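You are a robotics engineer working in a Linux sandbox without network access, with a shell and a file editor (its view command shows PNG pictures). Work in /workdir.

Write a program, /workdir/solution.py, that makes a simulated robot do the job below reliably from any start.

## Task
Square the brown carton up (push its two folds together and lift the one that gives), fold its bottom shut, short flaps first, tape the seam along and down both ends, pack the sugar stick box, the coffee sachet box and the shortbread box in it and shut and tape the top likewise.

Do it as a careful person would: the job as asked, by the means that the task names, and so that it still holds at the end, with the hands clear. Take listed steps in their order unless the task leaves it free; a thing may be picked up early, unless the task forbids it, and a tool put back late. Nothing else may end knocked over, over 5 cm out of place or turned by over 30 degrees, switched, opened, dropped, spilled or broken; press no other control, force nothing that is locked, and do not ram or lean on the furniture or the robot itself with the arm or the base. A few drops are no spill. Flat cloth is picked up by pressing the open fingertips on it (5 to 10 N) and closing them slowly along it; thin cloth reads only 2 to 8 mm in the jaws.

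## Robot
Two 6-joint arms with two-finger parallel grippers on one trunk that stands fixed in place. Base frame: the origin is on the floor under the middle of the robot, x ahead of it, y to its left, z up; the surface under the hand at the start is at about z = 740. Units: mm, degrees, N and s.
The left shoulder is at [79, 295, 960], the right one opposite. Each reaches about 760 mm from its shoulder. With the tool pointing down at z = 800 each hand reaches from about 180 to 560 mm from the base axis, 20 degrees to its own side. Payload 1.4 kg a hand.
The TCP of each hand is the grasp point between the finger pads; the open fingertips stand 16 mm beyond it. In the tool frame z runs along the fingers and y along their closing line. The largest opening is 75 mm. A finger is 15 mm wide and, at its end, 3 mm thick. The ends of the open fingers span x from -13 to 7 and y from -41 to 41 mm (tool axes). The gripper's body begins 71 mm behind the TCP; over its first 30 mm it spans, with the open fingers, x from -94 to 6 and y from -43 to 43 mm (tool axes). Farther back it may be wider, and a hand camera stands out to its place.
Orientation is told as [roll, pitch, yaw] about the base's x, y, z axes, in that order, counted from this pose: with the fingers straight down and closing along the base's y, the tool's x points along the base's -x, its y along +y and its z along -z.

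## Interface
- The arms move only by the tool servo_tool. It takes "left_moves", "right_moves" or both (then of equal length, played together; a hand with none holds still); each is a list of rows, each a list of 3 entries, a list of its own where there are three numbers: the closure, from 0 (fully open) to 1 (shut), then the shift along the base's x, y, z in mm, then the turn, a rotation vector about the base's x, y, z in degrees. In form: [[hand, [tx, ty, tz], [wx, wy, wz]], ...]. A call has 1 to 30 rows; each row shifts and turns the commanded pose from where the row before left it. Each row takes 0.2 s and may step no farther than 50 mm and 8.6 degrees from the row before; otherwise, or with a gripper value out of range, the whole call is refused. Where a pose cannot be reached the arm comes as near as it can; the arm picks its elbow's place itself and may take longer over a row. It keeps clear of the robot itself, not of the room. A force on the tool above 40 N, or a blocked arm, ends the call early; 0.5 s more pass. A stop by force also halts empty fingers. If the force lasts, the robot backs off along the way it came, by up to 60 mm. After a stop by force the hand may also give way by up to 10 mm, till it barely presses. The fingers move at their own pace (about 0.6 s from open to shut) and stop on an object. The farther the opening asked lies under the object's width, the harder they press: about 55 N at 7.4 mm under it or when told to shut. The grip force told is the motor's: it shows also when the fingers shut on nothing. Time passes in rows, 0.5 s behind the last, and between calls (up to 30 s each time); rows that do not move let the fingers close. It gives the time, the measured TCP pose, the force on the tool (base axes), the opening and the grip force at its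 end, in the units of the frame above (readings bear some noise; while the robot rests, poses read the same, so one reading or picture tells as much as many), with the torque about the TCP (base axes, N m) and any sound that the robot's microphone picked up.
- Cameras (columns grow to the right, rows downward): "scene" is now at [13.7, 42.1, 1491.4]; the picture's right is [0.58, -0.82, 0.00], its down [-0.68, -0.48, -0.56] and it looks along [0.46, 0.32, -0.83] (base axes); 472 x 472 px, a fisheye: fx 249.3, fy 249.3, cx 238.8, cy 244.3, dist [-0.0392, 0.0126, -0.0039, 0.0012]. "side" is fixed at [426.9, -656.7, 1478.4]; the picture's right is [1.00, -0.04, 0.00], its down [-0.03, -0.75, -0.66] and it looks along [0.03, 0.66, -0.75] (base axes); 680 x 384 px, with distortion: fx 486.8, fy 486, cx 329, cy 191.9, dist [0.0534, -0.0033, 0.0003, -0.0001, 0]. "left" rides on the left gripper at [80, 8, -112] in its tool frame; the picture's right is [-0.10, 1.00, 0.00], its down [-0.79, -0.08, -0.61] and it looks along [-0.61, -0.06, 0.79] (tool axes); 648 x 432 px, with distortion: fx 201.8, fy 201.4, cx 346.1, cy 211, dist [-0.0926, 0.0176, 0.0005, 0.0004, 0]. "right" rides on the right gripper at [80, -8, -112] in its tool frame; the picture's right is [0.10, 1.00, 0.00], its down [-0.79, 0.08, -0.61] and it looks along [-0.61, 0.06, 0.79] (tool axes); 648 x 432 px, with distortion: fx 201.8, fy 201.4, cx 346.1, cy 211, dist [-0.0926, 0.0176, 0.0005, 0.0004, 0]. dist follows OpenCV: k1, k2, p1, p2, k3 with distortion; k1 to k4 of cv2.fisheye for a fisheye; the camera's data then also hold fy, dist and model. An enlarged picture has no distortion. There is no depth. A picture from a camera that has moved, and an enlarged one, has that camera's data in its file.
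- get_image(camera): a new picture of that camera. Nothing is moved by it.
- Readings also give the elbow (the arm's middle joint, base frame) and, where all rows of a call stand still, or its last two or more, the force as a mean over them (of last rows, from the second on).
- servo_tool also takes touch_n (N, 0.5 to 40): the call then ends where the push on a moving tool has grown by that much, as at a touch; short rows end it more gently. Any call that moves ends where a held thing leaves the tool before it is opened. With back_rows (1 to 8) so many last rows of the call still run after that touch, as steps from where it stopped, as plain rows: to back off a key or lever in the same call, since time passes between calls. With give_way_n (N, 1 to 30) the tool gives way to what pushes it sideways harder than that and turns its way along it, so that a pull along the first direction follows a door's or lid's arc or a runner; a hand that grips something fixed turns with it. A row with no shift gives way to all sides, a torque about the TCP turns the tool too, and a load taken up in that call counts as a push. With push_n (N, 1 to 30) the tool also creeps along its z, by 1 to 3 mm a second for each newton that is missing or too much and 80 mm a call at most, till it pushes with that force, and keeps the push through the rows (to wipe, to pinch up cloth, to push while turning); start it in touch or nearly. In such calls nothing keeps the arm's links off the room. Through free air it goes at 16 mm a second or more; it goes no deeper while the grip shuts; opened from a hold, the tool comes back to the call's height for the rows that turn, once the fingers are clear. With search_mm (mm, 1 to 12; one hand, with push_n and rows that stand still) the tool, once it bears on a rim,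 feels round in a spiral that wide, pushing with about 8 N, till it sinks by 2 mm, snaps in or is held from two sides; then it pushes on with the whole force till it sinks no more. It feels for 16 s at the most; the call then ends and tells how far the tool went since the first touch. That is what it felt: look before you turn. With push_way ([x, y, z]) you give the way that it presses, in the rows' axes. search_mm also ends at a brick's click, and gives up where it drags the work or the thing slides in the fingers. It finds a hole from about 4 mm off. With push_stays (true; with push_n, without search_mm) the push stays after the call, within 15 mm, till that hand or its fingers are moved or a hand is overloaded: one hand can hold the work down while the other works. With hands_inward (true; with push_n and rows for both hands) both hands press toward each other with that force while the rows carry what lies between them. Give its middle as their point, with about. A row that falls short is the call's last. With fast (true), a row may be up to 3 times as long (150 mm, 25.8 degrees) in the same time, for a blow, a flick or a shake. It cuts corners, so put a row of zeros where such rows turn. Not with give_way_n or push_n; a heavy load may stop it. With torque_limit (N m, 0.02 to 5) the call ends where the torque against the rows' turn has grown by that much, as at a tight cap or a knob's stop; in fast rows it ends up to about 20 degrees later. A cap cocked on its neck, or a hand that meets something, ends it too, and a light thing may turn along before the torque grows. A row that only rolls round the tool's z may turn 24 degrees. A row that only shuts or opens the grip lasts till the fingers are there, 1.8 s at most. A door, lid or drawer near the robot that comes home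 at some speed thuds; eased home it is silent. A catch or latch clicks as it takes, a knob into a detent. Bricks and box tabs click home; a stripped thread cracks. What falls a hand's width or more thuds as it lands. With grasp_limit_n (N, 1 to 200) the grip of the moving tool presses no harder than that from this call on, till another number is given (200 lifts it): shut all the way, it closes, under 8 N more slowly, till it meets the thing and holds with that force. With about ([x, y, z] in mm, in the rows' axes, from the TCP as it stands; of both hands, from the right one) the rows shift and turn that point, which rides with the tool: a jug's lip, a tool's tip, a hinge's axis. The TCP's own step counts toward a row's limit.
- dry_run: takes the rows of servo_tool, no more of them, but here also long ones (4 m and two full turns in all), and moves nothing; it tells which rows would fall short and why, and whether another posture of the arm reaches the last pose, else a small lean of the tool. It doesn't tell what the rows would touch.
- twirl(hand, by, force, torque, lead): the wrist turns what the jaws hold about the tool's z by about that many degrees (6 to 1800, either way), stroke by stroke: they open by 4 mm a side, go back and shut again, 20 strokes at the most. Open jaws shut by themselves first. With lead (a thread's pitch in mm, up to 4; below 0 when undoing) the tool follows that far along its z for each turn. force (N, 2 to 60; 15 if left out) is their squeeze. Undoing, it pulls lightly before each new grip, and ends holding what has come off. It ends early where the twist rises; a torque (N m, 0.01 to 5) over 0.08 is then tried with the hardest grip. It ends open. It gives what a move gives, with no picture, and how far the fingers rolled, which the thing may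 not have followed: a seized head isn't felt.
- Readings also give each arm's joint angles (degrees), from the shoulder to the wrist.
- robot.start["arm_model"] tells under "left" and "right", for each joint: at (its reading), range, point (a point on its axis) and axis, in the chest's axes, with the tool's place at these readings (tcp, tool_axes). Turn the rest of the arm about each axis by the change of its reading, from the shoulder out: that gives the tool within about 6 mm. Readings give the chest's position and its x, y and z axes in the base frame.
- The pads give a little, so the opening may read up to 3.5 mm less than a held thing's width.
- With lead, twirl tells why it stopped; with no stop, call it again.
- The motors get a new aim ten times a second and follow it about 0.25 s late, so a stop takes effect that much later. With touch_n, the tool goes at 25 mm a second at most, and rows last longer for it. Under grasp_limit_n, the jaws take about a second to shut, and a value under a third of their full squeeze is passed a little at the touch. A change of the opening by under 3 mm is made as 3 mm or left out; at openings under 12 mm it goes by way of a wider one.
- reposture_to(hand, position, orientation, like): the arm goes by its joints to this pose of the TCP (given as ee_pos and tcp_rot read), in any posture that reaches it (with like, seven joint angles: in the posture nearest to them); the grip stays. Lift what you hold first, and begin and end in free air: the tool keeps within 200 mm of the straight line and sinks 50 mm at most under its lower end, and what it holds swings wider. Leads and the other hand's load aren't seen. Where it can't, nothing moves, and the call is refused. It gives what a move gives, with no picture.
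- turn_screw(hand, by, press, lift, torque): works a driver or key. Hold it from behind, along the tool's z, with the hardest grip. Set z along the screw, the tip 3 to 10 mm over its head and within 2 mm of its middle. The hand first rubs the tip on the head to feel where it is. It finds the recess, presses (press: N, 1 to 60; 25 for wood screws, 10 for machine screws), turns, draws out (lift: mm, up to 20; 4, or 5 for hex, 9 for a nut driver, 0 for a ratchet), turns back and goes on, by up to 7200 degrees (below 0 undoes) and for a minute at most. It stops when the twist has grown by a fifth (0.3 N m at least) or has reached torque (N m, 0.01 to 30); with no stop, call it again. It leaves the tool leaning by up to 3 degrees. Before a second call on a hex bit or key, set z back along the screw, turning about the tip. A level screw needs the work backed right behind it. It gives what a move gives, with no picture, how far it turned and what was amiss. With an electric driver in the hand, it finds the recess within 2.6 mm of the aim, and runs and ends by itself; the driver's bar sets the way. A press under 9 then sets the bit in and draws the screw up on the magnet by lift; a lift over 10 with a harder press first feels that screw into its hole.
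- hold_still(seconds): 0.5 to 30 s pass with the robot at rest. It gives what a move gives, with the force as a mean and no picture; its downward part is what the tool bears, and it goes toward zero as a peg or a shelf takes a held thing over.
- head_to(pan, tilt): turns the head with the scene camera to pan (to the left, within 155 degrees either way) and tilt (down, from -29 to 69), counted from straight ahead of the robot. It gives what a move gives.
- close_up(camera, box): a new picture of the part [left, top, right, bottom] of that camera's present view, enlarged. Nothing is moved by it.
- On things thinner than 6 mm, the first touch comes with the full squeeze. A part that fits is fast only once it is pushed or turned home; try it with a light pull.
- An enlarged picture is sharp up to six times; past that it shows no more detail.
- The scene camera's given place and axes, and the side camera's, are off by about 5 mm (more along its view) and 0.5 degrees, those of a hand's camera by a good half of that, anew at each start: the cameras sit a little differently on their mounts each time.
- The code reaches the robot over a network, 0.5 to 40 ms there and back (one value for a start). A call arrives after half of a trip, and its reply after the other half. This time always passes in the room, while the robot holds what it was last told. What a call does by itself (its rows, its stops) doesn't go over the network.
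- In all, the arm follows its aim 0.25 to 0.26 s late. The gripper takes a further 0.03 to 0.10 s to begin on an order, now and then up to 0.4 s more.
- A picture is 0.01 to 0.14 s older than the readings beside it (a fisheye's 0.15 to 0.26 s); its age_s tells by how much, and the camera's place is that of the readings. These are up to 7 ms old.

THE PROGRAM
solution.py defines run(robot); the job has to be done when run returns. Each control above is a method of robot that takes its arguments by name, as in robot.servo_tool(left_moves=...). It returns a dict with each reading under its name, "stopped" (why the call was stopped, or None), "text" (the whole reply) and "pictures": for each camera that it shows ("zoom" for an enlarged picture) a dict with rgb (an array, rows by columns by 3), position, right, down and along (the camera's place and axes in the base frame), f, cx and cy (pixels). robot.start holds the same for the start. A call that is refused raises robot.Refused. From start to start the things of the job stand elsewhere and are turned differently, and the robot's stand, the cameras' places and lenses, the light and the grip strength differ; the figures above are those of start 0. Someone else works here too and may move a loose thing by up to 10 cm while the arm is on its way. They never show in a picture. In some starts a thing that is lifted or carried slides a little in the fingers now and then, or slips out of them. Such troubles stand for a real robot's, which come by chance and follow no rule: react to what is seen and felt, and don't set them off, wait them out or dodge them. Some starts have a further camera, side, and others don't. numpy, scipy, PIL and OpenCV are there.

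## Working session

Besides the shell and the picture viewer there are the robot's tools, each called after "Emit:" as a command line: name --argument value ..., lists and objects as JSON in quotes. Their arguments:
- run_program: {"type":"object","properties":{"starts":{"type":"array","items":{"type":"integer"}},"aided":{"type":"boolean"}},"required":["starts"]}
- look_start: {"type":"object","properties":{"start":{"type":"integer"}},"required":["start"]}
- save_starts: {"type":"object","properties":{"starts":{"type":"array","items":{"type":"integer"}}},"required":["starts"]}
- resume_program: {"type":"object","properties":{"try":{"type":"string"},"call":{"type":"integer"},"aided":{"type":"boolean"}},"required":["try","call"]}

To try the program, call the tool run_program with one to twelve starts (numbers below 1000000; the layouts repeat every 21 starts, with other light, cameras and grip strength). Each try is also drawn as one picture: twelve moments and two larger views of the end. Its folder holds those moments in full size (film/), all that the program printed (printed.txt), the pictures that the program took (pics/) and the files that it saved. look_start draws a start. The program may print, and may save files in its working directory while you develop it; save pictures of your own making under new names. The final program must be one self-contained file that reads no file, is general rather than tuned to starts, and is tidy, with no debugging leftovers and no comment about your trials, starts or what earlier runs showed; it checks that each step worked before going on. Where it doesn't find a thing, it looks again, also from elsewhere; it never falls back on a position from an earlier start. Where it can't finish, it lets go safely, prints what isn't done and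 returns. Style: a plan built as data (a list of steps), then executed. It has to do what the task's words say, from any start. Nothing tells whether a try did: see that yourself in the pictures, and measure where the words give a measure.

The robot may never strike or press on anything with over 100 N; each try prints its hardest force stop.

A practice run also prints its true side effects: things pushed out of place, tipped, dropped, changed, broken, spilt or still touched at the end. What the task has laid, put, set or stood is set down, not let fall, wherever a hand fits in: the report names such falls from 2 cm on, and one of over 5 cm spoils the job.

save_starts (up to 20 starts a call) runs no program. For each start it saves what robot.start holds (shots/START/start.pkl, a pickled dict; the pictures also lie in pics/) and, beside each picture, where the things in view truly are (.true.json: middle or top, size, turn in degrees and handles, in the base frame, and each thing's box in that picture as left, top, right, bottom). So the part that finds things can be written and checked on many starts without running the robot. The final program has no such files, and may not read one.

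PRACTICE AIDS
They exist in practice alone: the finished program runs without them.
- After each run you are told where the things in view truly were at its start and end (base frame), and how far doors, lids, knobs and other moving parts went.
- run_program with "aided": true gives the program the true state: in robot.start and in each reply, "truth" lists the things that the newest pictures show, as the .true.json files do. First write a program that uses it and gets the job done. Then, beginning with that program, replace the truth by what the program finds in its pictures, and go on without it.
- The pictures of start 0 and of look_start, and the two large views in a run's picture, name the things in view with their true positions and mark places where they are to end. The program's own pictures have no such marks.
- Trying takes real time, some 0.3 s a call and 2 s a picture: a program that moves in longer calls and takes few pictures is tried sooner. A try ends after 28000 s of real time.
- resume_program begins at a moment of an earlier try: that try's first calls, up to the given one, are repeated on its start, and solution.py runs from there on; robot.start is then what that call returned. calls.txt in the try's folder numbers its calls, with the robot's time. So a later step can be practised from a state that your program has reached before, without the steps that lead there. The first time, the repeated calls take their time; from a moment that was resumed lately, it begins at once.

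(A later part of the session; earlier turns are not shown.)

```bash
cd /workdir && sed -n 471,880p src/e_job.py
```

```text
            """Where the left fold is to be pushed to, the finger that stops it there, and the one by the right fold."""
            a, away = carton.a, np.cross(Z, carton.a)
            reach = LENGTH / 2 + WIDTH / 2 * cos_sin(carton.corner)[0]
            stop = carton.at(-reach - 14) * [1, 1, 0] + TABLE * Z
            upright = pointing(-Z, -away)
            leaning = left.eased(touching(stop - 3 * a, -Z, rot(away, -32) @ upright), TIP, 14).R
            return stop, touching(stop - 3 * a, -Z, leaning), touching(stop + (2 * reach + 36) * a, -Z, rot(away, -4) @ upright)

        def waiting(carton):
            _, backing, lifter = hands(carton)
            return {left: backing.shifted(35 * Z), right: lifter.shifted(35 * Z)}

        carton = self.approach(self.see_carton, waiting)
        a, away = carton.a, np.cross(Z, carton.a)
        stop, backing, lifter = hands(carton)
        R = lifter.R
        self.move({left: [backing.shifted(8 * Z), backing.pushing(-4 * Z), backing.pushing(-14 * Z)],
                   right: [lifter.shifted(8 * Z), lifter.pushing(-3 * Z)]}, step=8)
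        backing = replace(backing, p=self.body.measured(left).p)
        lifter = lifter.shifted((self.body.measured(right).p - lifter.p) * Z)
        self.go(right, lifter.shifted(1.5 * Z), lifter.shifted(1.5 * Z - 31 * a).pushing(-4 * a), step=7)
        lifter = replace(lifter, p=self.body.measured(right).p * [1, 1, 0] + lifter.p * Z)
        spot = np.array([0, 5, 4.0])
        hinge = lifter.p + R @ spot - (WIDTH + 7) * a - 8.5 * Z
        for force, lift in ((12, 10), (18, 15), (23, 19), (26, 23), (26, 33)):
            self.move({left: [backing.pushing(0.7 * force * a - 14 * Z)] * 3,
                       right: [lifter.shifted(lift * Z).pushing(-force * a, spot)] * 3}, step=10)

        def fold(angle):
            c, s = cos_sin(angle)
            return hinge + WIDTH * (a * c + Z * s)

        def squeeze(angle):
            return np.interp(angle, (15, 30, 45, 60, 90), (21, 14, 9, 5.5, 2.5))

        def raising(angle):
            axes = rot(a, np.interp(angle, (30, 90), (0, 26))) @ R
            return placed(fold(angle) + 2 * Z, axes, spot).pushing(unit(stop - fold(angle)) * squeeze(angle), spot)

        def raise_fold(angles):
            self.move({left: [backing.pushing(0.7 * squeeze(angle) * a - min(14, 4 + squeeze(angle)) * Z) for angle in angles],
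                       right: [raising(angle) for angle in angles]}, step=12)

        def creasing(angle, share, down, side):
            axes = rot(a, 26 + 6 * share) @ rot(away, -41 * share + max(0, angle - 90) / 4) @ R
            contact = spot + share * np.array([0, 1, -6])
            place = fold(angle) + BOARD * cos_sin(angle)[1] * a + 2 * Z
            return placed(place, axes, contact).pushing(-side * cos_sin(angle)[1] * a - down * Z, contact)

        raise_fold(range(15, 46, 3))
        if (self.body.measured(right).p - right.pose.p) @ a > 16:
            self.go(right, *[placed(fold(angle) + 25 * a, R, spot) for angle in (45, 30, 15, 5)], step=12)
            raise Trouble('the fold did not give')
        raise_fold(range(50, 91, 5))
        self.go(right, *[creasing(90, k, 2 + 6 * k * k, 2.5) for k in np.linspace(.1, 1, 10)], step=10)
        self.go(left, backing.shifted(10 * Z - 12 * a), backing.shifted(100 * Z - 60 * a), step=15)
        self.carton = replace(carton, corner=135.0).standing_at(stop + (LENGTH / 2 - 60) * a)
        self.park(left)
        self.go(right, *[creasing(angle, 1, 8, 2.5) for angle in np.linspace(90, 140, 10)], step=10)
        self.body.wait(20)
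        self.go(right, *[creasing(angle, 1, 3.5, 1) for angle in np.linspace(140, 95, 8)], step=10)
        self.go(right, right.pose.relaxed().shifted(40 * a + 50 * Z), step=12)
        self.carton = replace(carton, corner=92.0).standing_at(stop + LENGTH / 2 * a)
        self.park(right)
        if not 72 < self.see_carton().corner < 112:
            raise Trouble('the carton does not stay square')

    def lay_down(self):
        """Carry the taped carton between two fingertips and lay it with its open end toward the robot.

        Squeezed off its middle, a carton that stands with its shut end up swings over as it is lifted."""
        def squeezing(point, yaw, force=0.0, gap=0.0):
            poses = {}
            for arm, R in ((self.left, tilted(-70, 50, 30)), (self.right, tilted(*lookup(yaw, [(-80, 60, 45), (-47, 64, 57), (-33, 74, 57)]), 72))):
                inward = -arm.sign * toward(yaw)
                wall = point - (LENGTH / 2 + BOARD + gap) * inward
                poses[arm] = touching(wall, inward, arm.eased(placed(wall, R), TIP).R).pushing(force * (inward + Z / 15))
            return poses

        def spot(carton):
            return carton.at(0, 50, 15) if carton.tip else carton.at(0, -50, -15)

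        for _ in range(3):
            carton = self.see_carton()
            if carton.near(LYING_PLACE, 40, 12) if carton.tip else not carton.flaps['back']:
                return
            carton = self.approach(self.see_carton, lambda carton: squeezing(spot(carton), carton.yaw, 0, 40))
            goal = carton.tumbled()[0] if carton.flaps['back'] else carton
            goal = goal.between(LYING_PLACE, 1)
            start, end, away = spot(carton), spot(goal), np.cross(Z, goal.a)
            # share of the way, and how far above and short of the straight line
            stages = [(0, 20, 0), (1, 20, 0)] if carton.tip else [(0, 53, -5), (.3, 73, 3), (1, 62, 35), (1, 47, 25)]
            self.together([squeezing(start, carton.yaw, 0, 4), squeezing(start, carton.yaw, 10)], step=8)
            self.together([squeezing(start + (end - start) * share + above * Z - short * away, carton.between(goal, share).yaw, 10)
                           for share, above, short in stages + [(1, -3, 0)]], step=6)
            self.together([squeezing(end, goal.yaw), squeezing(end + 10 * Z, goal.yaw, 0, 40)], step=8)
            self.carton = goal
            self.park()
        raise Trouble('the carton does not come to lie in its place')

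    def hook_flap(self):
        """Raise the lying carton's upper flap on one finger until the jaws can shut on it; gives the carton then."""
        left, hooked = self.left, 20.0 if self.carton.floored else 35.0

        def tipped(carton, by):
            """The carton tipped about its far edge, and drawn a little nearer."""
            c, s = cos_sin(by)
            shift = np.cross(Z, carton.a) * (carton.foot * (1 - c) + (WIDTH / 2 + BOARD) * s - by / 2)
            return replace(carton, tip=90 - by).standing_at(carton.centre + shift)

        def under(carton, by):
            R = by_handle(tipped(carton, hooked)).R
            return Pose(by_handle(tipped(carton, by)).p + np.interp(by, (0, hooked), (-12, JAWS / 2 - 4)) * R[:, 1], R, OPEN)

        carton = self.approach(self.see_carton, lambda carton: {left: under(carton, 0).backed(75)})
        self.go(left, under(carton, 0).backed(70), *[under(carton, by) for by in np.linspace(0, hooked, 5)], step=14)
        pose = by_handle(tipped(carton, hooked))
        self.shut_on_flap(left, *[pose.shifted((1 - k) * (JAWS / 2 - 4) * pose.R[:, 1]).gripping(k) for k in np.linspace(.15, 1, 7)])
        return tipped(carton, hooked)

    def take_handle(self):
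        carton = self.approach(self.see_carton, lambda carton: {self.left: by_handle(carton).backed(75).gripping(OPEN)})
        self.take_flap(self.left, by_handle(carton))
        return carton

    def stand_up(self):
        """Take the lying carton by its upper flap and stand it with that end up."""
        left, pose = self.left, by_handle(self.see_carton())
        start = self.take_handle() if min(left.margin(pose), left.margin(pose.backed(75))) > 4 else self.hook_flap()
        end = start.between(FOLDING_PLACE, 1)
        path = [by_handle(start.between(end, k)).shifted(22 * min(1, 4 * k) * Z).pushing(1.2 * Z) for k in np.linspace(0, 1, 9)[1:]]
        self.go(left, *path, step=20, turn=4)
        self.go(left, by_handle(end), step=8)
        self.leave_flap(left)
        self.carton = end
        self.park()
        if self.see_carton().tip:
            raise Trouble('the carton does not stand')

    def move_gun(self, goal):
        """Carry the gun low over the table to another place, unless it is there."""
        right, end = self.right, gun_grasp(goal, FROM_BEHIND)
        for _ in range(3):
            if close_to(gun_grasp(self.see_gun(), FROM_BEHIND), end, 22, 12):
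                return
            gun = self.approach(self.see_gun, lambda gun: {right: gun_grasp(gun, FROM_BEHIND).backed(80).gripping(OPEN)})
            self.gun_home = self.gun_home or gun
            self.take_gun(gun, FROM_BEHIND)
            self.go(right, right.bearing(right.pose.shifted(15 * Z)), right.bearing(end.shifted(15 * Z)), end, turn=5)
            self.leave_gun(goal)
            self.park()
        raise Trouble('the tape gun does not come to its place')

    def take_gun(self, gun, hold):
        right, pose = self.right, gun_grasp(gun, hold)
        self.go(right, pose.backed(70).gripping(OPEN), pose.gripping(OPEN))
        self.go(right, pose.gripping(HALF), pose, grasp_limit_n=200)
        if not 17 < self.body.opening(right) < 28:
            raise Trouble('the right hand has not got the gun')
        right.load = np.c_[in_hand(GUN_BALLS[:, :3], hold), GUN_BALLS[:, 3]]
        right.weight, right.mass_centre, self.gun = GUN_WEIGHT, in_hand(GUN_MASS, hold), None
        self.gun_hold = hold

    def leave_gun(self, place):
        right, pose = self.right, self.right.pose.relaxed().gripping(0.2)
        self.go(right, pose, pose, pose.shifted(80 * Z))
        right.unload()
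        self.gun = place

    def gun_stand(self):
        return on_table(max(455, self.room.front + 145), -422, 55, GUN_SIZE)

    def lay_gun_ready(self):
        self.move_gun(self.gun_stand())
        self.gun_home = self.gun_home or self.gun

    def put_gun_back(self):
        self.move_gun(self.gun_home)

    def fold_left_flap(self):
        """Bring the carton to its place, and bend the left flap in so far that it stays shut."""
        left, right = self.left, self.right
        carton = self.carton = replace(self.take_handle().between(FOLDING_PLACE, 1), corner=90.0)
        self.go(left, by_handle(carton, -4), step=10, turn=3)
        self.travel(right, by_right_flap(carton).backed(75).gripping(OPEN))
        self.take_flap(right, by_right_flap(carton))
        self.bend(right, lambda angle: by_right_flap(carton, angle), 0, 22)
        carton.flaps = dict(carton.flaps, right=22.0)
        self.leave_flap(left)
        self.travel(left, on_left_flap(carton, 0, 0, 35))
        carton.flaps['left'] = 146.0
        self.push_flap(left, partial(on_left_flap, carton), 0, 146)
        self.body.wait(15)
        self.go(left, *[on_left_flap(carton, angle, 0, 4) for angle in np.linspace(146, 80, 5)],
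                on_left_flap(carton, 60, 0, 30), on_left_flap(carton, 30, 0, 50), step=12)
        carton.flaps['left'] = 86.0

    def fold_right_flap(self):
        """Hold the right flap down until the front flap has come over it."""
        left, right = self.left, self.right
        carton = self.see_carton() if self.idle(right) else self.carton
        if carton.flaps['front']:
            return
        self.travel(left, by_long_flap(carton, 'front').backed(75).gripping(OPEN))
        self.take_flap(left, by_long_flap(carton, 'front'))
        if not self.idle(right):
            self.bend(right, lambda angle: by_right_flap(carton, angle), 22, 10)
            self.leave_flap(right, 60)
        carton.flaps['right'] = 10.0
        self.travel(right, on_right_flap(carton, 10, 0, 28))
        carton.flaps['right'] = 98.0
        self.push_flap(right, partial(on_right_flap, carton), 10, 98)
        self.body.wait(8)
        self.bend(left, lambda angle: by_long_flap(carton, 'front', angle), 0, 32)
        self.go(right, on_right_flap(carton, 90, 0, 4), right.eased(on_right_flap(carton, 90).shifted(85 * Z), TIP), step=15)
        carton.flaps['right'] = 86.0
        self.crease('front', 32)

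    def press_front_flap(self, brace):
        right, carton = self.right, self.carton
        carton.flaps['front'] = 37.0
        self.travel(right, on_front_flap(carton, 36, 0, 30))
        carton.flaps['front'] = 90.0
        self.push_flap(right, partial(on_front_flap, carton), 36, 90, brace)
        self.go(right, on_front_flap(carton, 90, 12), step=8)

    def fold_long_flaps(self):
        """Turn the carton for taping, press the front flap down with the right hand, and crease the back one."""
        left = self.left
        if self.carton.flaps['back']:
            return
        carton = self.approach(self.see_carton, lambda carton: {left: by_long_flap(carton, 'back').backed(75).gripping(OPEN)})
        self.take_flap(left, by_long_flap(carton, 'back'))
        self.carton = carton.between(TAPING_PLACE, 1)
        self.go(left, by_long_flap(self.carton, 'back'), step=10, turn=2)
        self.press_front_flap(BRACE)
        self.crease('back', 0)

    def hold_flaps_shut(self):
        """Press the back flap down beside the front one, and level the left hand on both by feeling each."""
        left, right, carton = self.left, self.right, self.see_carton()
        carton.flaps['back'] = 37.0
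        if self.idle(right):
            self.press_front_flap(0)
        self.travel(left, on_back_flap(carton, 36, 0, 22))
        carton.flaps['back'] = 90.0
        shift = self.push_flap(left, partial(on_back_flap, carton), 36, 90, 0) * [1, 1, 0]

        def fingertips(pitch):
            self.go(left, left.firmly(over_both_flaps(carton, pitch).shifted(shift), -Z), turn=4)
            hand = self.body.measured(left)
            return [(hand.p + hand.R @ (TIP + side * 26 * Y) - carton.on_top())[2] for side in (1, -1)]

        far, near = fingertips(-9)[0], fingertips(7)[1]
        print('   tips', round(far, 1), round(near, 1))
        if max(far, near) > 25 or abs(far - near) > 12:
            raise Trouble('the long flaps do not shut')
        fingertips(far - near - 1.3)
        self.go(right, on_front_flap(carton, 80, 0, 20), on_front_flap(carton, 60, 0, 40), step=25)

    def roller(self, u, above, lean, force=0 * Z, across=0.0):
        """The right hand's pose that has the gun's roller at a place by the carton's top."""
        across = across - lookup(lean, WRIST_GIVE)[0] + (0, 6, -6)[self.strokes % 3]
        (spot, hold), point = self.gun_in_hand, self.carton.on_top(u, across, above) + self.offset + self.trim
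        poses = [placed(point, hanging(-self.carton.a, lean + more) @ hold, spot) for more in range(0, 14, 2)]
        pose = next((pose for pose in poses if self.right.margin(pose) > 8), poses[-1])
        return self.right.bearing(pose).pushing(force, spot)

    def draw(self, *stages, step=8):
        """Lead the roller through stages. Where it strays, trim the aim; where it bears on the carton, note the surface."""
        self.go(self.right, *[self.roller(*stage) for stage in stages], step=step)
        hand, pose = self.body.measured(self.right), self.right.pose
        error = pose.p - self.trim - hand.p + (pose.R - hand.R) @ self.gun_in_hand[0]
        if np.linalg.norm(error) > 35:
            raise Trouble('the tape gun is held back')
        push = unit(stages[-1][3]) if np.any(stages[-1][3:4]) else 0 * Z
        self.offset = self.offset - push * (error @ push)
        self.trim = self.trim + 0.8 * (error - push * (error @ push))
        return np.linalg.norm(error)

    def bring_roller(self, *stages):
        """Draw through the air, until the roller is really at the last stage."""
        for _ in range(4):
            if self.draw(*stages) < 3.5:
                return
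            stages = stages[-1:]

    def lift_gun(self):
        """Take the gun, and find how it sits in the fingers by setting its roller on the top, off the seam."""
        right = self.right
        gun = self.approach(self.see_gun, lambda gun: {right: gun_grasp(gun, FROM_AHEAD).backed(80).gripping(OPEN)})
        self.take_gun(gun, FROM_AHEAD)
        self.go(right, *[right.bearing(right.pose.shifted(height * Z)) for height in (40, 90)])
        self.gun_in_hand = in_hand(GUN_ROLLER, FROM_AHEAD), FROM_AHEAD
        self.offset = self.trim = 0 * Z
        self.travel(right, self.roller(85, 50, 12, across=-48))
        self.go(right, self.roller(85, 25, 12, across=-48), self.roller(85, 2, 12, -2 * Z, -48), step=7)
        self.body.wait(1)
        hand, (spot, hold) = self.body.measured(right), self.gun_in_hand
        seen = self.eyes.roller(hand, hand.p + hand.R @ spot, hand.R @ hold.T, self.see_carton().on_top(above=ROLLER_RADIUS)[2])
        if seen is None:
            raise Trouble('the roller is not to be seen on the carton')
        point, axes = seen
        if np.linalg.norm(point - hand.p - hand.R @ spot) > 42:
            raise Trouble('the gun has slid in the fingers')
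        self.gun_in_hand = hand.R.T @ (point - hand.p), axes.T @ hand.R
        self.go(right, self.roller(90, 35, 12, across=-40), self.roller(175, 35, 0), self.roller(170, -50, -22))

    def tape_seam(self):
        """Draw tape up the right end, along the seam and down the left end."""
        left, carton, draw = self.left, self.carton, self.draw
        a, n, end = carton.a, carton.n, LENGTH / 2 + BOARD + ROLLER_RADIUS
        for side in (0, 7, -7, 14, -14):
            self.bring_roller((end + 14, -50, -22, 0 * Z, side))
            self.bring_roller((end + 10, -45, -22, 0 * Z, side))
            self.body.sounds = ''
            draw((end, -44, -22, 0 * Z, side), (end, -43, -22, -5 * a, side), step=5)
            draw((end, -30, -22, -6 * a, side), step=4)
            if 'rip' in self.body.sounds:
                break
            draw((end + 14, -34, -22, 0 * Z, side))
        else:
            raise Trouble('the tape does not take')
        for height in (-56, -30, -10):
            draw((end, height, -22, -5.5 * a, side), step=4)
        self.go(self.right, self.roller(end, 8, -22, -5 * a, side), self.roller(end, 22, -22, -4 * a, side), step=5)
        self.bring_roller((100, 30, -10), (104, 24, 18))
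        draw((104, 8, 18), (104, 8, 18), (104, 12, 18, -2 * Z), (104, 12, 18, -6 * Z), step=5)
        draw((114, 12, 18, -6 * Z), step=4)
        draw((82, 12, 18, -6 * Z), step=4)
        draw((52, 12, 20, -6 * Z), step=4)
        lifted = left.pose.relaxed().shifted(8 * Z)
        hold = placed(carton.on_top(-30, 68, 3), tilted(carton.yaw - 45, 52, -45))
        self.go(left, lifted, lifted, lifted.shifted(-35 * a), lifted.shifted(40 * n - 70 * a + 20 * Z).gripping(HALF),
                hold.shifted(70 * n - 60 * a + 35 * Z), hold.shifted(20 * n + 35 * Z), hold.shifted(15 * Z),
                left.firmly(hold, -Z), step=25)
        self.see_carton()
        draw((-36, 12, 35, -6 * Z), step=4)
        draw((-100, 12, 46, -6 * Z), step=4)
        draw((-117, 12, 48, -6 * Z), step=4)
        self.bring_roller((-118, 18, 50), (-end - 14, 20, 52))
        self.bring_roller((-end - 12, -12, 54))
        draw((-end, -12, 54), (-end, -12, 54, 5.2 * a))
        draw((-end, -32, 54, 5.2 * a), step=4)
        draw((-end, -52, 54, 5.2 * a), step=4)
        self.go(self.right, self.roller(-end, -50, 35, 3 * a), turn=3)
        draw((-end - 30, -50, 35))
        self.go(left, hold.shifted(15 * Z), hold.shifted(70 * n - 60 * a + 35 * Z))
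        self.park(left)

    def rest_gun(self):
        right, stand = self.right, self.gun_stand()
        if len(right.load):
            pose = gun_grasp(stand, self.gun_hold)
            self.travel(right, pose.shifted(90 * Z))
            self.go(right, right.bearing(pose.shifted(25 * Z)), pose.shifted(2 * Z), step=15)
            self.leave_gun(stand)
        self.park(right)

    def check_tape(self):
        bare = self.eyes.bare_seam(self.see_carton())
        self.strokes = self.strokes + 1 if bare else 0
        if bare:
            raise Trouble(f'{bare} mm of the seam are bare')


# ---------------------------------------------------------------- the plan

@dataclass(eq=False)
class Step:
    """Something to do, and the steps that lead up to it again after trouble."""
    name: str
    action: Callable
    lead_up: list = field(default_factory=list)


def shutting(end):
    """The steps that fold and tape one end of the carton."""
    ready = Step('lay the tape gun ready', Job.lay_gun_ready)
    hold = Step(f'hold the {end} shut', Job.hold_flaps_shut)
    lift = Step(f'take the tape gun to the {end}', Job.lift_gun, [ready, hold])
    tape = Step(f'tape the {end}', Job.tape_seam, [ready, hold, lift])
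    rest = Step(f'lay the tape gun beside the {end}', Job.rest_gun)
    return [ready,
            Step(f'fold the left {end} flap', Job.fold_left_flap),
            Step(f'fold the right {end} flap', Job.fold_right_flap),
            Step(f'fold the long {end} flaps', Job.fold_long_flaps),
            hold, lift, tape, rest,
            Step(f'see that the {end} is taped', Job.check_tape, [ready, hold, lift, tape, rest])]


CLEARING = [Step('set the goods ready', Job.tidy_goods), Step('slide the carton into place', Job.slide_carton)]
TIPPING = Step('tip the carton over', Job.lay_down)
PLAN = [
    Step('look round', Job.survey),
    *CLEARING,
    Step('square the carton up', Job.square_up, CLEARING),
    Step('stand the carton bottom up', Job.stand_up),
    *shutting('bottom'),
    TIPPING,
    Step('stand the carton top up', Job.stand_up, [TIPPING]),
    *[Step(f'pack the {name}', partial(Job.pack, name=name)) for name in GOODS],
    *shutting('top'),
    Step('put the tape gun back', Job.put_gun_back),
]
```

```bash
cd /workdir && cat src/dev_hook.py build.py; cat sm.sh tk.sh pr.sh; cat v/e1.py
```

```text
# ======== development only
import sys,pickle,warnings,types,traceback
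warnings.simplefilter('ignore'); np.set_printoptions(precision=1,suppress=True,linewidth=200)
sys.path.insert(0,'/workdir')
from lib0 import project as _project
EDGE=dict(enumerate([(250,735),(260,520),(200,600),(245,530),(295,440),(330,530),(240,600),(210,620),(340,470),(205,500),(265,550),(225,520),(300,520),(205,600),(340,540),(270,500),(270,500),(200,520),(230,600),(215,600),(270,460)]))
import builtins
LOG=open('log.txt','w'); TRACK=open('track.txt','w')
def print(*a,**k): builtins.print(*a,file=LOG,flush=True)
D=types.SimpleNamespace(n=0,T={},job=None,looks=[],states={},start=None,fails=[])
def note(reply):
    for t in reply.get('truth',[]): D.T[t['name'].replace('brown carton ','')]=dict(t,n=D.n)
def true_carton(guess=None):
    T=D.T; g=lambda k:np.array(T[k]['centre'],float)
    if not all(k in T for k in ('back wall','brown carton','back top flap','back bottom flap')): return None
    C=(g('back wall')+g('brown carton'))/2
    d=g('back wall')-g('brown carton'); t=np.array(T['back wall']['axis'],float); corner=180-T['back wall']['now']
    if 'back top flap' in T and 'back bottom flap' in T: t=unit(np.array(T['back top flap']['pivot'])-T['back bottom flap']['pivot'])
    a=np.array(T['back top flap']['axis'],float) if 'back top flap' in T else a
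    a=unit(a)*np.sign(a@toward(-65)); yaw=heading(a); floored=guess.floored if guess else False
    end='top' if floored else 'bottom'; t=unit(g('back '+end+' flap') if 0 else np.array(T['back '+end+' flap']['pivot'])-g('back wall'))
    tip=np.degrees(np.arctan2(-t@np.cross(Z,a),t[2])); n=np.cross(t,a)
    if (g('back wall')-g('brown carton'))@n<0: d=-d
    if abs(corner-90)>1.5 and (d@a>0)!=(corner<90): corner=180-corner
    flaps={}
    for k in SIDES:
        f=T.get(f'{k} {end} flap')
        if f and (k=='front' or k+' wall' in T):
            v=g(k+' wall' if k!='front' else 'brown carton')-C
            if k in('left','right'): side='right' if v@a>0 else 'left'
            else: side='back' if v@n>0 else 'front'
            flaps[side]=f['now']
    c=Carton(C[0],C[1],yaw,tip,corner,floored,dict(dict.fromkeys(SIDES,0.),**flaps)); c.z=C[2]; c.roll=np.degrees(np.arcsin(a[2])); return c
def cstr(c):
    if c is None: return '?'
    return f"({c.x:.0f},{c.y:.0f}) yaw {c.yaw:.0f}"+(f" tip {c.tip:.0f}" if abs(c.tip)>1.5 else '')+(f" roll {c.roll:.0f}" if abs(getattr(c,'roll',0))>1.5 else '')+(f" dz {c.z-c.centre[2]:.0f}" if abs(getattr(c,'z',c.centre[2])-c.centre[2])>3 else '')+(f" al {c.corner:.0f}" if abs(c.corner-90)>2.5 else '')+' '+' '.join(f'{k[0]}{v:.0f}' for k,v in c.flaps.items() if abs(v)>1.5)
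def true_box(name,size):
    t=D.T[name]; return on_table(*t['centre'][:2],t['yaw'],size)
def record(kind,pic,guess):
    b=D.job.body; D.looks.append(dict(kind=kind,n=D.n,pic={k:v for k,v in pic.items() if k!='rgb'},png=cv2.imencode('.png',pic['rgb'])[1],truth={k:v for k,v in D.T.items() if v['n']==D.n},guess=plain(guess),reading={k:v for k,v in b.reading.items() if k not in('pictures','truth','text')},load=[a.load for a in b.arms],step=D.step))
def plain(x):
    if isinstance(x,dict): return {k:plain(v) for k,v in x.items()}
    if isinstance(x,list): return [plain(v) for v in x]
    if isinstance(x,tuple): return tuple(plain(v) for v in x)
    if hasattr(x,'__dataclass_fields__'): return ('__',type(x).__name__,{k:plain(getattr(x,k)) for k in x.__dataclass_fields__})
    return x
def unplain(x):
    if isinstance(x,dict): return {k:unplain(v) for k,v in x.items()}
    if isinstance(x,list): return [unplain(v) for v in x]
    if isinstance(x,tuple) and len(x)==3 and isinstance(x[0],str) and x[0]=='__': return globals()[x[1]](**unplain(x[2]))
    if isinstance(x,tuple): return tuple(unplain(v) for v in x)
    return x
#EYES
def fresh(k): return D.T.get(k,{}).get('n',-9)>=D.n-1
_look=Eyes.look
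def look(s,points):
    v=_look(s,points); f=sys._getframe(1); kind=f.f_code.co_name; L=f.f_locals
    record(kind,D.last['pictures']['zoom'],[L.get(k) for k in ('point','axes','height')] if kind=='roller' else L.get('guess',L.get('guesses',L.get('carton')))); D.looks[-1].update(mount=s.mount,wood=s.wood,anywhere=L.get('anywhere')); return v
Eyes.look=look
def spy(name,report):
    f=getattr(Eyes,name)
    def g(s,*a):
        r=f(s,*a); D.looks[-1]['result']=plain(r)
        try: t='NOT SEEN' if r is None and name!='calibrate' else report(s,r,*a)
        except Exception as e: t=f'? {e!r}'
        if t: print('   see',D.n,name,t)
        return r
    setattr(Eyes,name,g)
def rep_carton(s,c,g,any):
    t=true_carton(g); moved=g and (np.hypot(c.x-g.x,c.y-g.y)>40 or c.tip!=g.tip)
    if t is None or not fresh('back wall'): return f'moved {cstr(g)} -> {cstr(c)}' if moved else ''
    e=np.array([c.x-t.x,c.y-t.y,c.yaw-t.yaw,c.corner-t.corner])
    if moved or (abs(e)>[6,6,3,8]).any() or abs(c.tip-t.tip)>20: return f'{"moved "+cstr(g)+" -> " if moved else ""}{cstr(c)} TRUE {cstr(t)}'
def berr(b,k,per): return np.r_[b.centre[:2]-D.T[k]['centre'][:2],wrapped(heading(b.axes[:,0])-D.T[k]['yaw'],per)]
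def rep_goods(s,G,g,any):
    return ' '.join(f'{k[:3]} {berr(b,k,180)}' for k,b in G.items() if fresh(k) and abs(berr(b,k,180)).max()>6)+' '.join(f' {k[:3]} moved {(b.centre-g[k].centre)[:2]}' for k,b in G.items() if g[k] and np.linalg.norm(b.centre-g[k].centre)>25)
def rep_gun(s,b,g,any):
    k='red tape gun'; return (f'err {berr(b,k,360)}' if fresh(k) and abs(berr(b,k,360)).max()>6 else '')+(f' moved {(b.centre-g.centre)[:2]}' if g and np.linalg.norm(b.centre-g.centre)>30 else '')
def rep_roller(s,r,hand,point,axes,h):
    A=D.job.carton.axes; out=f'seen-read {(r[0]-point)@A} turn {turn_between(axes,r[1])@A}'
    if fresh('red tape gun'): P,G=true_gun(axes); out+=f' err {(r[0]-P)@A}'
    return out
spy('carton',rep_carton); spy('goods',rep_goods); spy('gun',rep_gun); spy('roller',rep_roller); spy('calibrate',lambda s,r:f'{s.mount[:3]} {s.mount[3:].round(2).tolist()}')
spy('room',lambda s,r:f'{r.front} {r.left} {[(f.centre[:2],f.size[1]) for f in r.fixtures]}')
def true_gun(axes):
    t=D.T['red tape gun']; c=np.array(t['centre'],float); d=unit(c-np.array(t['handles'][0]))
    from scipy.optimize import least_squares
    def res(w):
        G=turned(w)@axes; v=G[:,1] if abs(G[2,1])<abs(G[2,0]) else G[:,0]
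        return np.r_[(G@unit([94,18,0])-d)*57,np.degrees(np.arccos(G[2,2]))-t['tilt'],w*[.05,.05,.5]]
    G=turned(least_squares(res,np.zeros(3)).x)@axes; return c+G@GUN_ROLLER,G
def roller_str(job):
    b=job.body; m=b.measured(b.right); spot,hold=job.gun_in_hand; c=true_carton(job.carton); out=f" rol{((m.p+m.R@spot-c.on_top())@c.axes).round()}"
    if 'look' in OPT:
        job.eyes.look(m.p+m.R@spot+lattice(2)*250); P,G=true_gun(m.R@hold.T); out+=f" true{((P-c.on_top())@c.axes).round()} turn{(turn_between(m.R@hold.T,G)@c.axes).round()}"
    if OPT.get('look')=='2' and (m.p+m.R@spot-c.on_top())@c.a>30:
        if not hasattr(D,'side'): D.side=b.call('get_image',camera='side')['pictures']['side']
        u,v=_project(D.side,c.on_top(110))[0]; b.call('close_up',camera='side',box=[int(u-57),int(v-40),int(u+57),int(v+40)])
    return out
_call=Body.call
def call(s,name,**k):
    D.n+=1; r=D.last=_call(s,name,**k); note(r)
    f=sys._getframe(1); names=[]
    while f:
        if f.f_code.co_name not in('go','move','play','run','run1','f','call','g','<module>') and f.f_code.co_filename==call.__code__.co_filename: names.append(f.f_code.co_name)
        f=f.f_back
    try: c=cstr(true_carton(D.job.carton))+('' if fresh('back wall') else '?')
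    except Exception: c='?'
    builtins.print(D.n,name[:5],'<'.join(names[:3]),'|',c,'|',*[f"{k[:3]}{np.array(D.T[k]['centre']).round().astype(int).tolist()}{D.T[k]['yaw']:.0f}{'' if fresh(k) else '?'}".replace(' ','') for k in ['red tape gun',*GOODS] if k in D.T],'|',*[f"{a.side[0]}{s.measured(a).p.round().astype(int).tolist()}{s.opening(a):.0f}".replace(' ','') for a in s.arms],*[l for l in r['text'].split('\n') if 'heard' in l or 'reach' in l],file=TRACK,flush=True)
    return r
Body.call=call
_play=Body.play
def play(s,*a):
    r=_play(s,*a)
    if r[0]: print('  stop',D.n,r[0][:110])
    return r
Body.play=play
_move=Body.move
def move(s,paths,**k):
    f=sys._getframe(1); names=[]
    while f:
        if f.f_code.co_name not in('go','move','travel','run','<module>') and f.f_code.co_filename==move.__code__.co_filename: names.append(f'{f.f_code.co_name}:{f.f_lineno}')
        f=f.f_back
    s.sounds0=len(s.sounds)
    try: _move(s,paths,**k)
    except Trouble as e: print('  !!',D.n,names[:2],str(e)[:60]); raise
    if any(n.split(':')[0] in OPT.get('v','').split(',') for n in names) and 'park' not in str(names):
        print('  ',D.n,names[0].split(':')[0][:9],cstr(true_carton(D.job.carton)),*[f'e{a.side[0]}{(s.measured(a).p-a.pose.p).round()}' for a in paths],s.sounds[s.sounds0:].replace('heard:',''),roller_str(D.job) if 'tape_seam' in str(names) and s.right in paths else '',tip_str(D.job,list(paths)[0]) if 'push_flap' in names[0] else '')
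Body.move=move
def tip_str(job,arm):
    c=true_carton(job.carton); side='front' if 'long' in D.step else 'back' if 'hold' in D.step else arm.side; f=c.flap(side); m=job.body.measured(arm); P=m.p+m.R@TIP-f.hinge; an=c.flaps[side]
    return f"tip r{P@f.along(an):.0f} h{P@f.outward(an):.0f} n{P@c.n:.0f}"
def post_mortem(job):
    b=job.body; P=job.carton.centre if job.carton else [450,-100,800]
    for cam,h in (('scene',90),('side',150)):
        try:
            u,v=_project(b.call('get_image',camera=cam)['pictures'][cam],P)[0]; b.call('close_up',camera=cam,box=[int(max(u-h,0)),int(max(v-h*.8,0)),int(u+h),int(min(v+h*.8,384))])
        except Exception as e: print('no',cam)
real_run=run
def run(robot):
    try: run1(robot)
    finally:
        try: robot.close_up(camera='scene',box=[226,440,246,460])
        except Exception: pass
        pickle.dump(D.looks,open('looks.pkl','wb')); LOG.close(); L=open('log.txt').read().split('\n')
        builtins.print(len(D.fails),'troubles |',*[l[:50] for l in L if l][-1:],'| stops',sum(l.startswith('  stop') for l in L))
def run1(robot):
    note(robot.start); job=D.job=Job(robot); first=0; D.n=0; D.step=''
    if 'resume' in OPT:
        import glob,re
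        tr,n=[(d.split('/')[-2],n) for d in glob.glob(f'/workdir/runs/{OPT["resume"]}*/calls.txt') for n,t in re.findall(r'^(\d+) ([\d.]+) s',open(d).read(),re.M) if abs(float(t)-robot.start['time_s'])<.16 and int(n) in pickle.load(open(d.replace('calls.txt','states.pkl'),'rb'))][0]; print('resumed',tr,n)
        S=pickle.load(open(f'/workdir/runs/{tr}/states.pkl','rb')); D.states={k:v for k,v in S.items() if k<=int(n)}; st=unplain(S[int(n)]); D.n=int(n); first=st['next']; D.T=dict(st['T'],**D.T)
        job.__dict__.update(st['job']); job.eyes.__dict__.update(st['eyes'])
        for a,x in zip(job.body.arms,st['arms']): a.__dict__.update(x)
    class Stop(Exception): pass
    count=[0]
    def wrap(st,i):
        act=st.action
        def f(job):
            D.step=name=st.name
            if i>=int(OPT.get('upto',99)) or count[0]>=int(OPT.get('steps',999)): raise Stop
            count[0]+=1
            try: act(job)
            except Trouble as trouble:
                print(f'FAILED {name}: {trouble} |',D.n,cstr(true_carton(job.carton))); D.fails.append(name); post_mortem(job)
                if OPT.get('retry')=='0': raise Stop
                raise
            c=true_carton(job.carton); extra=''
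            if name.startswith('pack') and c: t=D.T[name[9:]]; extra=f"{(np.array(t['centre'])-c.centre)@c.axes} yaw {wrapped(t['yaw']-c.yaw,180):.0f} tilt {t['tilt']}"
            print(f'{i} #{D.n} t={job.body.reading["time_s"]:.0f} {name}:',cstr(c),extra,job.body.sounds.replace('heard:','').replace(', ',' ').replace('rip','r').replace(' r','r') if 'tape_seam' not in OPT.get('v','') else ''); job.body.sounds=''
            D.states[D.n]=plain(dict(next=i+1,T=dict(D.T),job={k:v for k,v in job.__dict__.items() if k not in('body','left','right','go','move','eyes')},eyes={k:v for k,v in job.eyes.__dict__.items() if k!='body'},arms=[dict(a.__dict__) for a in job.body.arms]))
            pickle.dump(D.states,open('states.pkl','wb'))
        st.action=f
    for i,st in enumerate(PLAN): wrap(st,i)
    del PLAN[:first]; globals()['Job']=type('J',(),{'__new__':lambda c,r:job})
    try: real_run(robot)
    except Stop: pass
    except Exception: traceback.print_exc(file=LOG)
    if 'steps' in OPT: post_mortem(job)
import sys
parts=['a_geom','b_arms','c_things','d_eyes','e_job']
def source(extra=()):
    import os
    return ''.join(open(f'/workdir/src/{p}.py').read() for p in parts+list(extra) if os.path.exists(f'/workdir/src/{p}.py'))
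if __name__=='__main__':
    # build.py final | build.py dev [k=v ...]
    if sys.argv[1]=='final': s=source(['f_run'])
    else: s=source(['f_run'])+'\n\nOPT='+repr(dict(a.split('=',1) for a in sys.argv[2:]))+'\n'+open('/workdir/src/dev_hook.py').read()
    open('/workdir/solution.py','w').write(s)
    for a in sys.argv[2:]:
        if a.startswith('exp='): open('/workdir/solution.py','a').write('\n'+open(a[4:]).read())
#!/bin/bash
# sm.sh PREFIX : only the unusual lines of the logs
for d in $(ls -d runs/${1}*); do echo "== $d"; grep -E "FAILED|!!|stop|moved|NOT SEEN|Error|line |Not done|packed and|tape the|pack the|tint|tips|TRUE" $d/log.txt | grep -v "^Could\|(448,-95) yaw -45 l86 r86 f90 b90 -> (4[67].,-[78].)" | cut -c1-170 | sed 's/  */ /g;s/\. / /g;s/\.\]/]/g;s/\[ /[/g' | awk '/tint/{m=99;for(i=2;i<=NF;i++){g=$i;gsub(/[^0-9-]/,"",g);if(g+0<m)m=g+0}; printf " tintmin %d\n",m;next}{print}'; done
#!/bin/bash
# tk.sh RUN a b [all]: track lines
awk -F'|' -v a=$2 -v b=$3 -v all=$4 '{split($1,w," "); if(w[1]>=a&&w[1]<=b){ if(all=="") print $1"|"$2"|"$4; else print $1"|"$3"|"$4}}' runs/$1/track.txt | sed 's/servo //;s/travel<travel/tr/;s/close look<look<//;s/  */ /g' | cut -c1-200
#!/bin/bash
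# pr.sh [prefix] : log of the newest run(s)
for d in $(ls -d runs/${1:-$(ls runs | tail -1)}*); do echo "== $d"; cut -c1-190 $d/log.txt | sed 's/  */ /g;s/\. / /g;s/\.\]/]/g;s/\[ /[/g'; done
"""replay recorded looks through the real Eyes:  e1.py RUN n1 n2 ... (numbers or kinds)"""
import sys; sys.path.insert(0,'/workdir')
from vis import *
Body.measured,Body.opening=REAL
class Rec(RealEyes):
    def look(s,points):
        l=s.l=s.queue.pop(0); s.body.reading=l['reading']
        for a,x in zip(s.body.arms,l['load']): a.load=x
        s.v=View(l['pic'],s.mount,s.wood,s.body.balls()); s.views.append(s.v); return s.v
def evid(e): return np.dstack([np.clip(128+127*e,0,255)]*3).astype(np.uint8)
def replay(runs,show=(),ev=False,recal=False):
    L=withtruth(sum([looks(r) for r in runs],[])); b=Body(Fake()); e=Rec(b); e.views=[]; ims=[]; lab=[]; done=False
    for i,l in enumerate(L):
        k=l['kind']; e.queue=L[i:]; t0=time.time(); out=''; S=None; g=l['g']; E=None; b.reading=l['reading']
        if not recal or e.wood is None or k=='learn_wood': e.mount,e.wood=l['mount'],l['wood']
        if k=='learn_wood': e.learn_wood(); continue
        if k=='calibrate' and recal and not done: e.calibrate(); done=True; print('mount',e.mount[:3],e.mount[3:].round(2).tolist()); continue
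        if not (k in show or l['n'] in show): continue
        if k=='room': r=e.room(); out=f'{r.front} {r.left} {[(f.centre,f.size) for f in r.fixtures]}'; S=[f.points() for f in r.fixtures]
        elif k=='carton':
            c=e.carton(g,l['anywhere']); t=l['c']; S=[p.points() for p in c.panels()] if c else []; E=e.v.cardness()
            out=cstr(c)+' true '+cstr(t)
        elif k=='goods':
            G=e.goods(g,l['anywhere']) or {}; S=[x.points() for x in G.values()]; E=e.v.colouring('red','green','blue')
            out=' '.join(f"{n[:3]} {np.r_[x.centre[:2]-l['T'][n]['centre'][:2],wrapped(heading(x.axes[:,0])-l['T'][n]['yaw'],180)]}" for n,x in G.items())
        elif k=='gun':
            x=e.gun(g,l['anywhere']); t=l['truth'].get('red tape gun'); S=gun_outline(x.centre,x.axes) if x else []; E=e.v.colouring('orange','red')
            out='none' if x is None else f"{x.centre} "+(f"err {np.r_[x.centre[:2]-t['centre'][:2],wrapped(heading(x.axes[:,0])-t['yaw'])]}" if t else '')
        elif k=='roller':
            D.T=l['T']; P,G=true_gun(g[1]); r=e.roller(b.measured(b.right),*g); out=f'read-true {g[0]-P} '+('none' if r is None else f'err {r[0]-P} {turn_between(G,r[1])}')
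            S=gun_outline(r[0]-r[1]@GUN_ROLLER,r[1]) if r else []; E=e.v.colouring('orange','red')
        else: e.look(0); S=[]
        print(l['n'],k,out.replace('  ',' '),f'{time.time()-t0:.1f}s')
        ims.append(draw(l['pic']['rgb'],e.v,S)); lab.append(l['n'])
        if ev and E is not None: ims.append(evid(E)); lab.append('')
    return ims,lab
if __name__=='__main__':
    I=[];B=[]
    for r in sys.argv[1].split(','):
        r,_,n=r.partition(':'); print('==',r); ims,lab=replay(r.split('+'),[int(x) if x.isdigit() else x for x in sys.argv[2:]+n.split(':')],'ev' in sys.argv,'cal' in sys.argv); I+=ims; B+=lab
    if I: sheet(I,min(len(I),4 if len(I)<9 else 6),scale=.8 if len(I)<9 else .6,labels=B)
```

```bash
cd /workdir && ls runs | tail -8; ./pr.sh 122_start4 | tail -42; ./tk.sh 122_start4 322 345 all
```

```text
120_start3
121_start3
122_start10
122_start11
122_start12
122_start3
122_start4
122_start5
 see 488 goods NOT SEEN
 see 491 goods NOT SEEN
 see 494 goods sho [7.6 17.2 22.9]
 see 497 goods NOT SEEN
 see 500 goods NOT SEEN
 see 503 goods sho [7.8 16.7 22.9]
 see 507 goods NOT SEEN
 see 511 goods NOT SEEN
 see 514 goods sho [8 17.2 22.7]
 see 518 goods NOT SEEN
 see 522 goods NOT SEEN
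 see 525 goods sho [8.7 17 23.4]
 see 529 goods NOT SEEN
 see 533 goods NOT SEEN
 see 536 goods sho [9.4 15.6 23 ]
 see 540 goods NOT SEEN
 see 544 goods NOT SEEN
 see 547 goods sho [8.6 16.7 22.7]
FAILED pack the shortbread box: the thing does not stay in its place | 550 (446,-68) yaw -47 
Could not pack the shortbread box: the thing does not stay in its place.
 inside shortbread box 0.0
 see 561 goods NOT SEEN
 see 564 goods NOT SEEN
 see 567 goods sho [6.1 16.5 21.4]
 see 570 goods NOT SEEN
 see 573 goods NOT SEEN
 see 576 goods sho [4.4 18.1 22.7]
 see 580 goods NOT SEEN
 see 584 goods NOT SEEN
 see 587 goods sho [4.4 18.1 22.7]
 see 591 goods NOT SEEN
 see 595 goods NOT SEEN
 see 598 goods sho [4.2 18.6 22.8]
 see 602 goods NOT SEEN
 see 606 goods NOT SEEN
 see 609 goods sho [5.4 18.6 21.9]
 see 613 goods NOT SEEN
 see 617 goods NOT SEEN
 see 620 goods sho [5.3 18.8 21.9]
FAILED pack the shortbread box: the thing does not stay in its place | 623 (446,-68) yaw -47 
Could not pack the shortbread box: the thing does not stay in its place.
Not done: pack the shortbread box, lay the tape gun ready, fold the left top flap, fold the right top flap, fold the long top flaps, hold the top shut, take the tape gun to the top, tape the
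322 goods | red[458,-420,769]53 sug[502,-68,765]132 cof[460,-123,767]134 sho[523,102,757]-46 | l[263,517,979]75 r[258,-519,982]75
323 tr<approach | red[458,-420,769]53 sug[502,-68,765]132 cof[460,-123,767]134 sho[523,102,757]-46 | l[518,106,835]75 r[258,-519,982]75
324 goods | red[458,-420,769]53? sug[502,-68,765]132 cof[460,-123,767]134 sho[523,102,757]-46 | l[518,106,835]75 r[258,-519,982]75
325 tr<approach | red[458,-420,769]53? sug[502,-68,765]132 cof[460,-123,767]134 sho[523,102,757]-46 | l[531,118,836]75 r[258,-519,982]75
326 goods | red[458,-420,769]53? sug[502,-68,765]132 cof[460,-123,767]134 sho[523,102,757]-46 | l[531,118,836]75 r[258,-519,982]75
327 take_box<put_in<pack | red[458,-420,769]53? sug[502,-68,765]132 cof[460,-123,767]134 sho[524,102,756]-46 | l[535,115,791]75 r[258,-519,982]75
328 take_box<put_in<pack | red[458,-420,769]53? sug[502,-68,765]132 cof[460,-123,767]134 sho[523,102,756]-46 | l[533,106,792]75 r[258,-519,982]75
329 take_box<put_in<pack | red[458,-420,769]53? sug[502,-68,765]132 cof[460,-123,767]134 sho[523,102,756]-46 | l[540,124,791]75 r[258,-519,982]75
330 take_box<put_in<pack | red[458,-420,769]53? sug[502,-68,765]132 cof[460,-123,767]134 sho[528,105,756]-45 | l[546,116,792]1 r[258,-519,982]75
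331 take_box<put_in<pack | red[458,-420,769]53? sug[502,-68,765]132 cof[460,-123,767]134 sho[527,93,757]-45 | l[535,131,833]75 r[258,-519,982]75
332 get_i post_mortem | red[458,-420,769]53? sug[502,-68,765]132 cof[460,-123,767]134 sho[527,93,757]-45 | l[535,131,833]75 r[258,-519,982]75
333 close post_mortem | red[458,-420,769]53? sug[502,-68,765]132 cof[460,-123,767]134 sho[527,93,757]-45 | l[535,131,833]75 r[258,-519,982]75
334 get_i post_mortem | red[458,-420,769]53? sug[502,-68,765]132 cof[460,-123,767]134 sho[527,93,757]-45 | l[535,131,833]75 r[258,-519,982]75
335 close post_mortem | red[458,-420,769]53? sug[502,-68,765]132 cof[460,-123,767]134 sho[527,93,757]-45 | l[535,131,833]75 r[258,-519,982]75
336 let_go | red[458,-420,769]53? sug[502,-68,765]132 cof[460,-123,767]134 sho[527,93,757]-45 | l[535,131,832]75 r[228,-505,1045]75
337 let_go | red[458,-420,769]53? sug[502,-68,765]132 cof[460,-123,767]134 sho[527,93,757]-45 | l[515,137,894]75 r[228,-506,1045]75
338 tr<park | red[458,-420,769]53 sug[502,-68,765]132 cof[460,-123,767]134 sho[527,93,757]-45 | l[263,518,980]75 r[228,-506,1045]75
339 tr<park | red[458,-420,769]53 sug[502,-68,765]132 cof[460,-123,767]134 sho[527,93,757]-45 | l[263,518,979]75 r[256,-520,983]75
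340 carton | red[458,-420,769]53 sug[502,-68,765]132 cof[460,-123,767]134 sho[527,93,757]-45 | l[263,518,979]75 r[256,-520,983]75
341 shows_inside | red[458,-420,769]53 sug[502,-68,765]132 cof[460,-123,767]134 sho[527,93,757]-45 | l[263,518,979]75 r[256,-520,983]75
342 goods | red[458,-420,769]53 sug[502,-68,765]132 cof[460,-123,767]134 sho[527,93,757]-45 | l[263,518,979]75 r[256,-520,983]75
343 head_ face<search<see_goods | red[458,-420,769]53 sug[502,-68,765]132 cof[460,-123,767]134 sho[527,93,757]-45 | l[263,518,979]75 r[256,-520,983]75
344 get_i face<search<see_goods | red[458,-420,769]53 sug[502,-68,765]132 cof[460,-123,767]134 sho[527,93,757]-45 | l[263,518,979]75 r[256,-520,983]75
345 goods | red[458,-420,769]53 sug[502,-68,765]132 cof[460,-123,767]134 sho[527,93,757]-45 | l[263,518,979]75 r[256,-520,983]75
```

```bash
cd /workdir && python3 v/e1.py 122_start4:326:328:342 ev
```

```text
== 122_start4
326 goods sho [13.6 15.4 28.8] 0.1s
342 goods  0.1s
```

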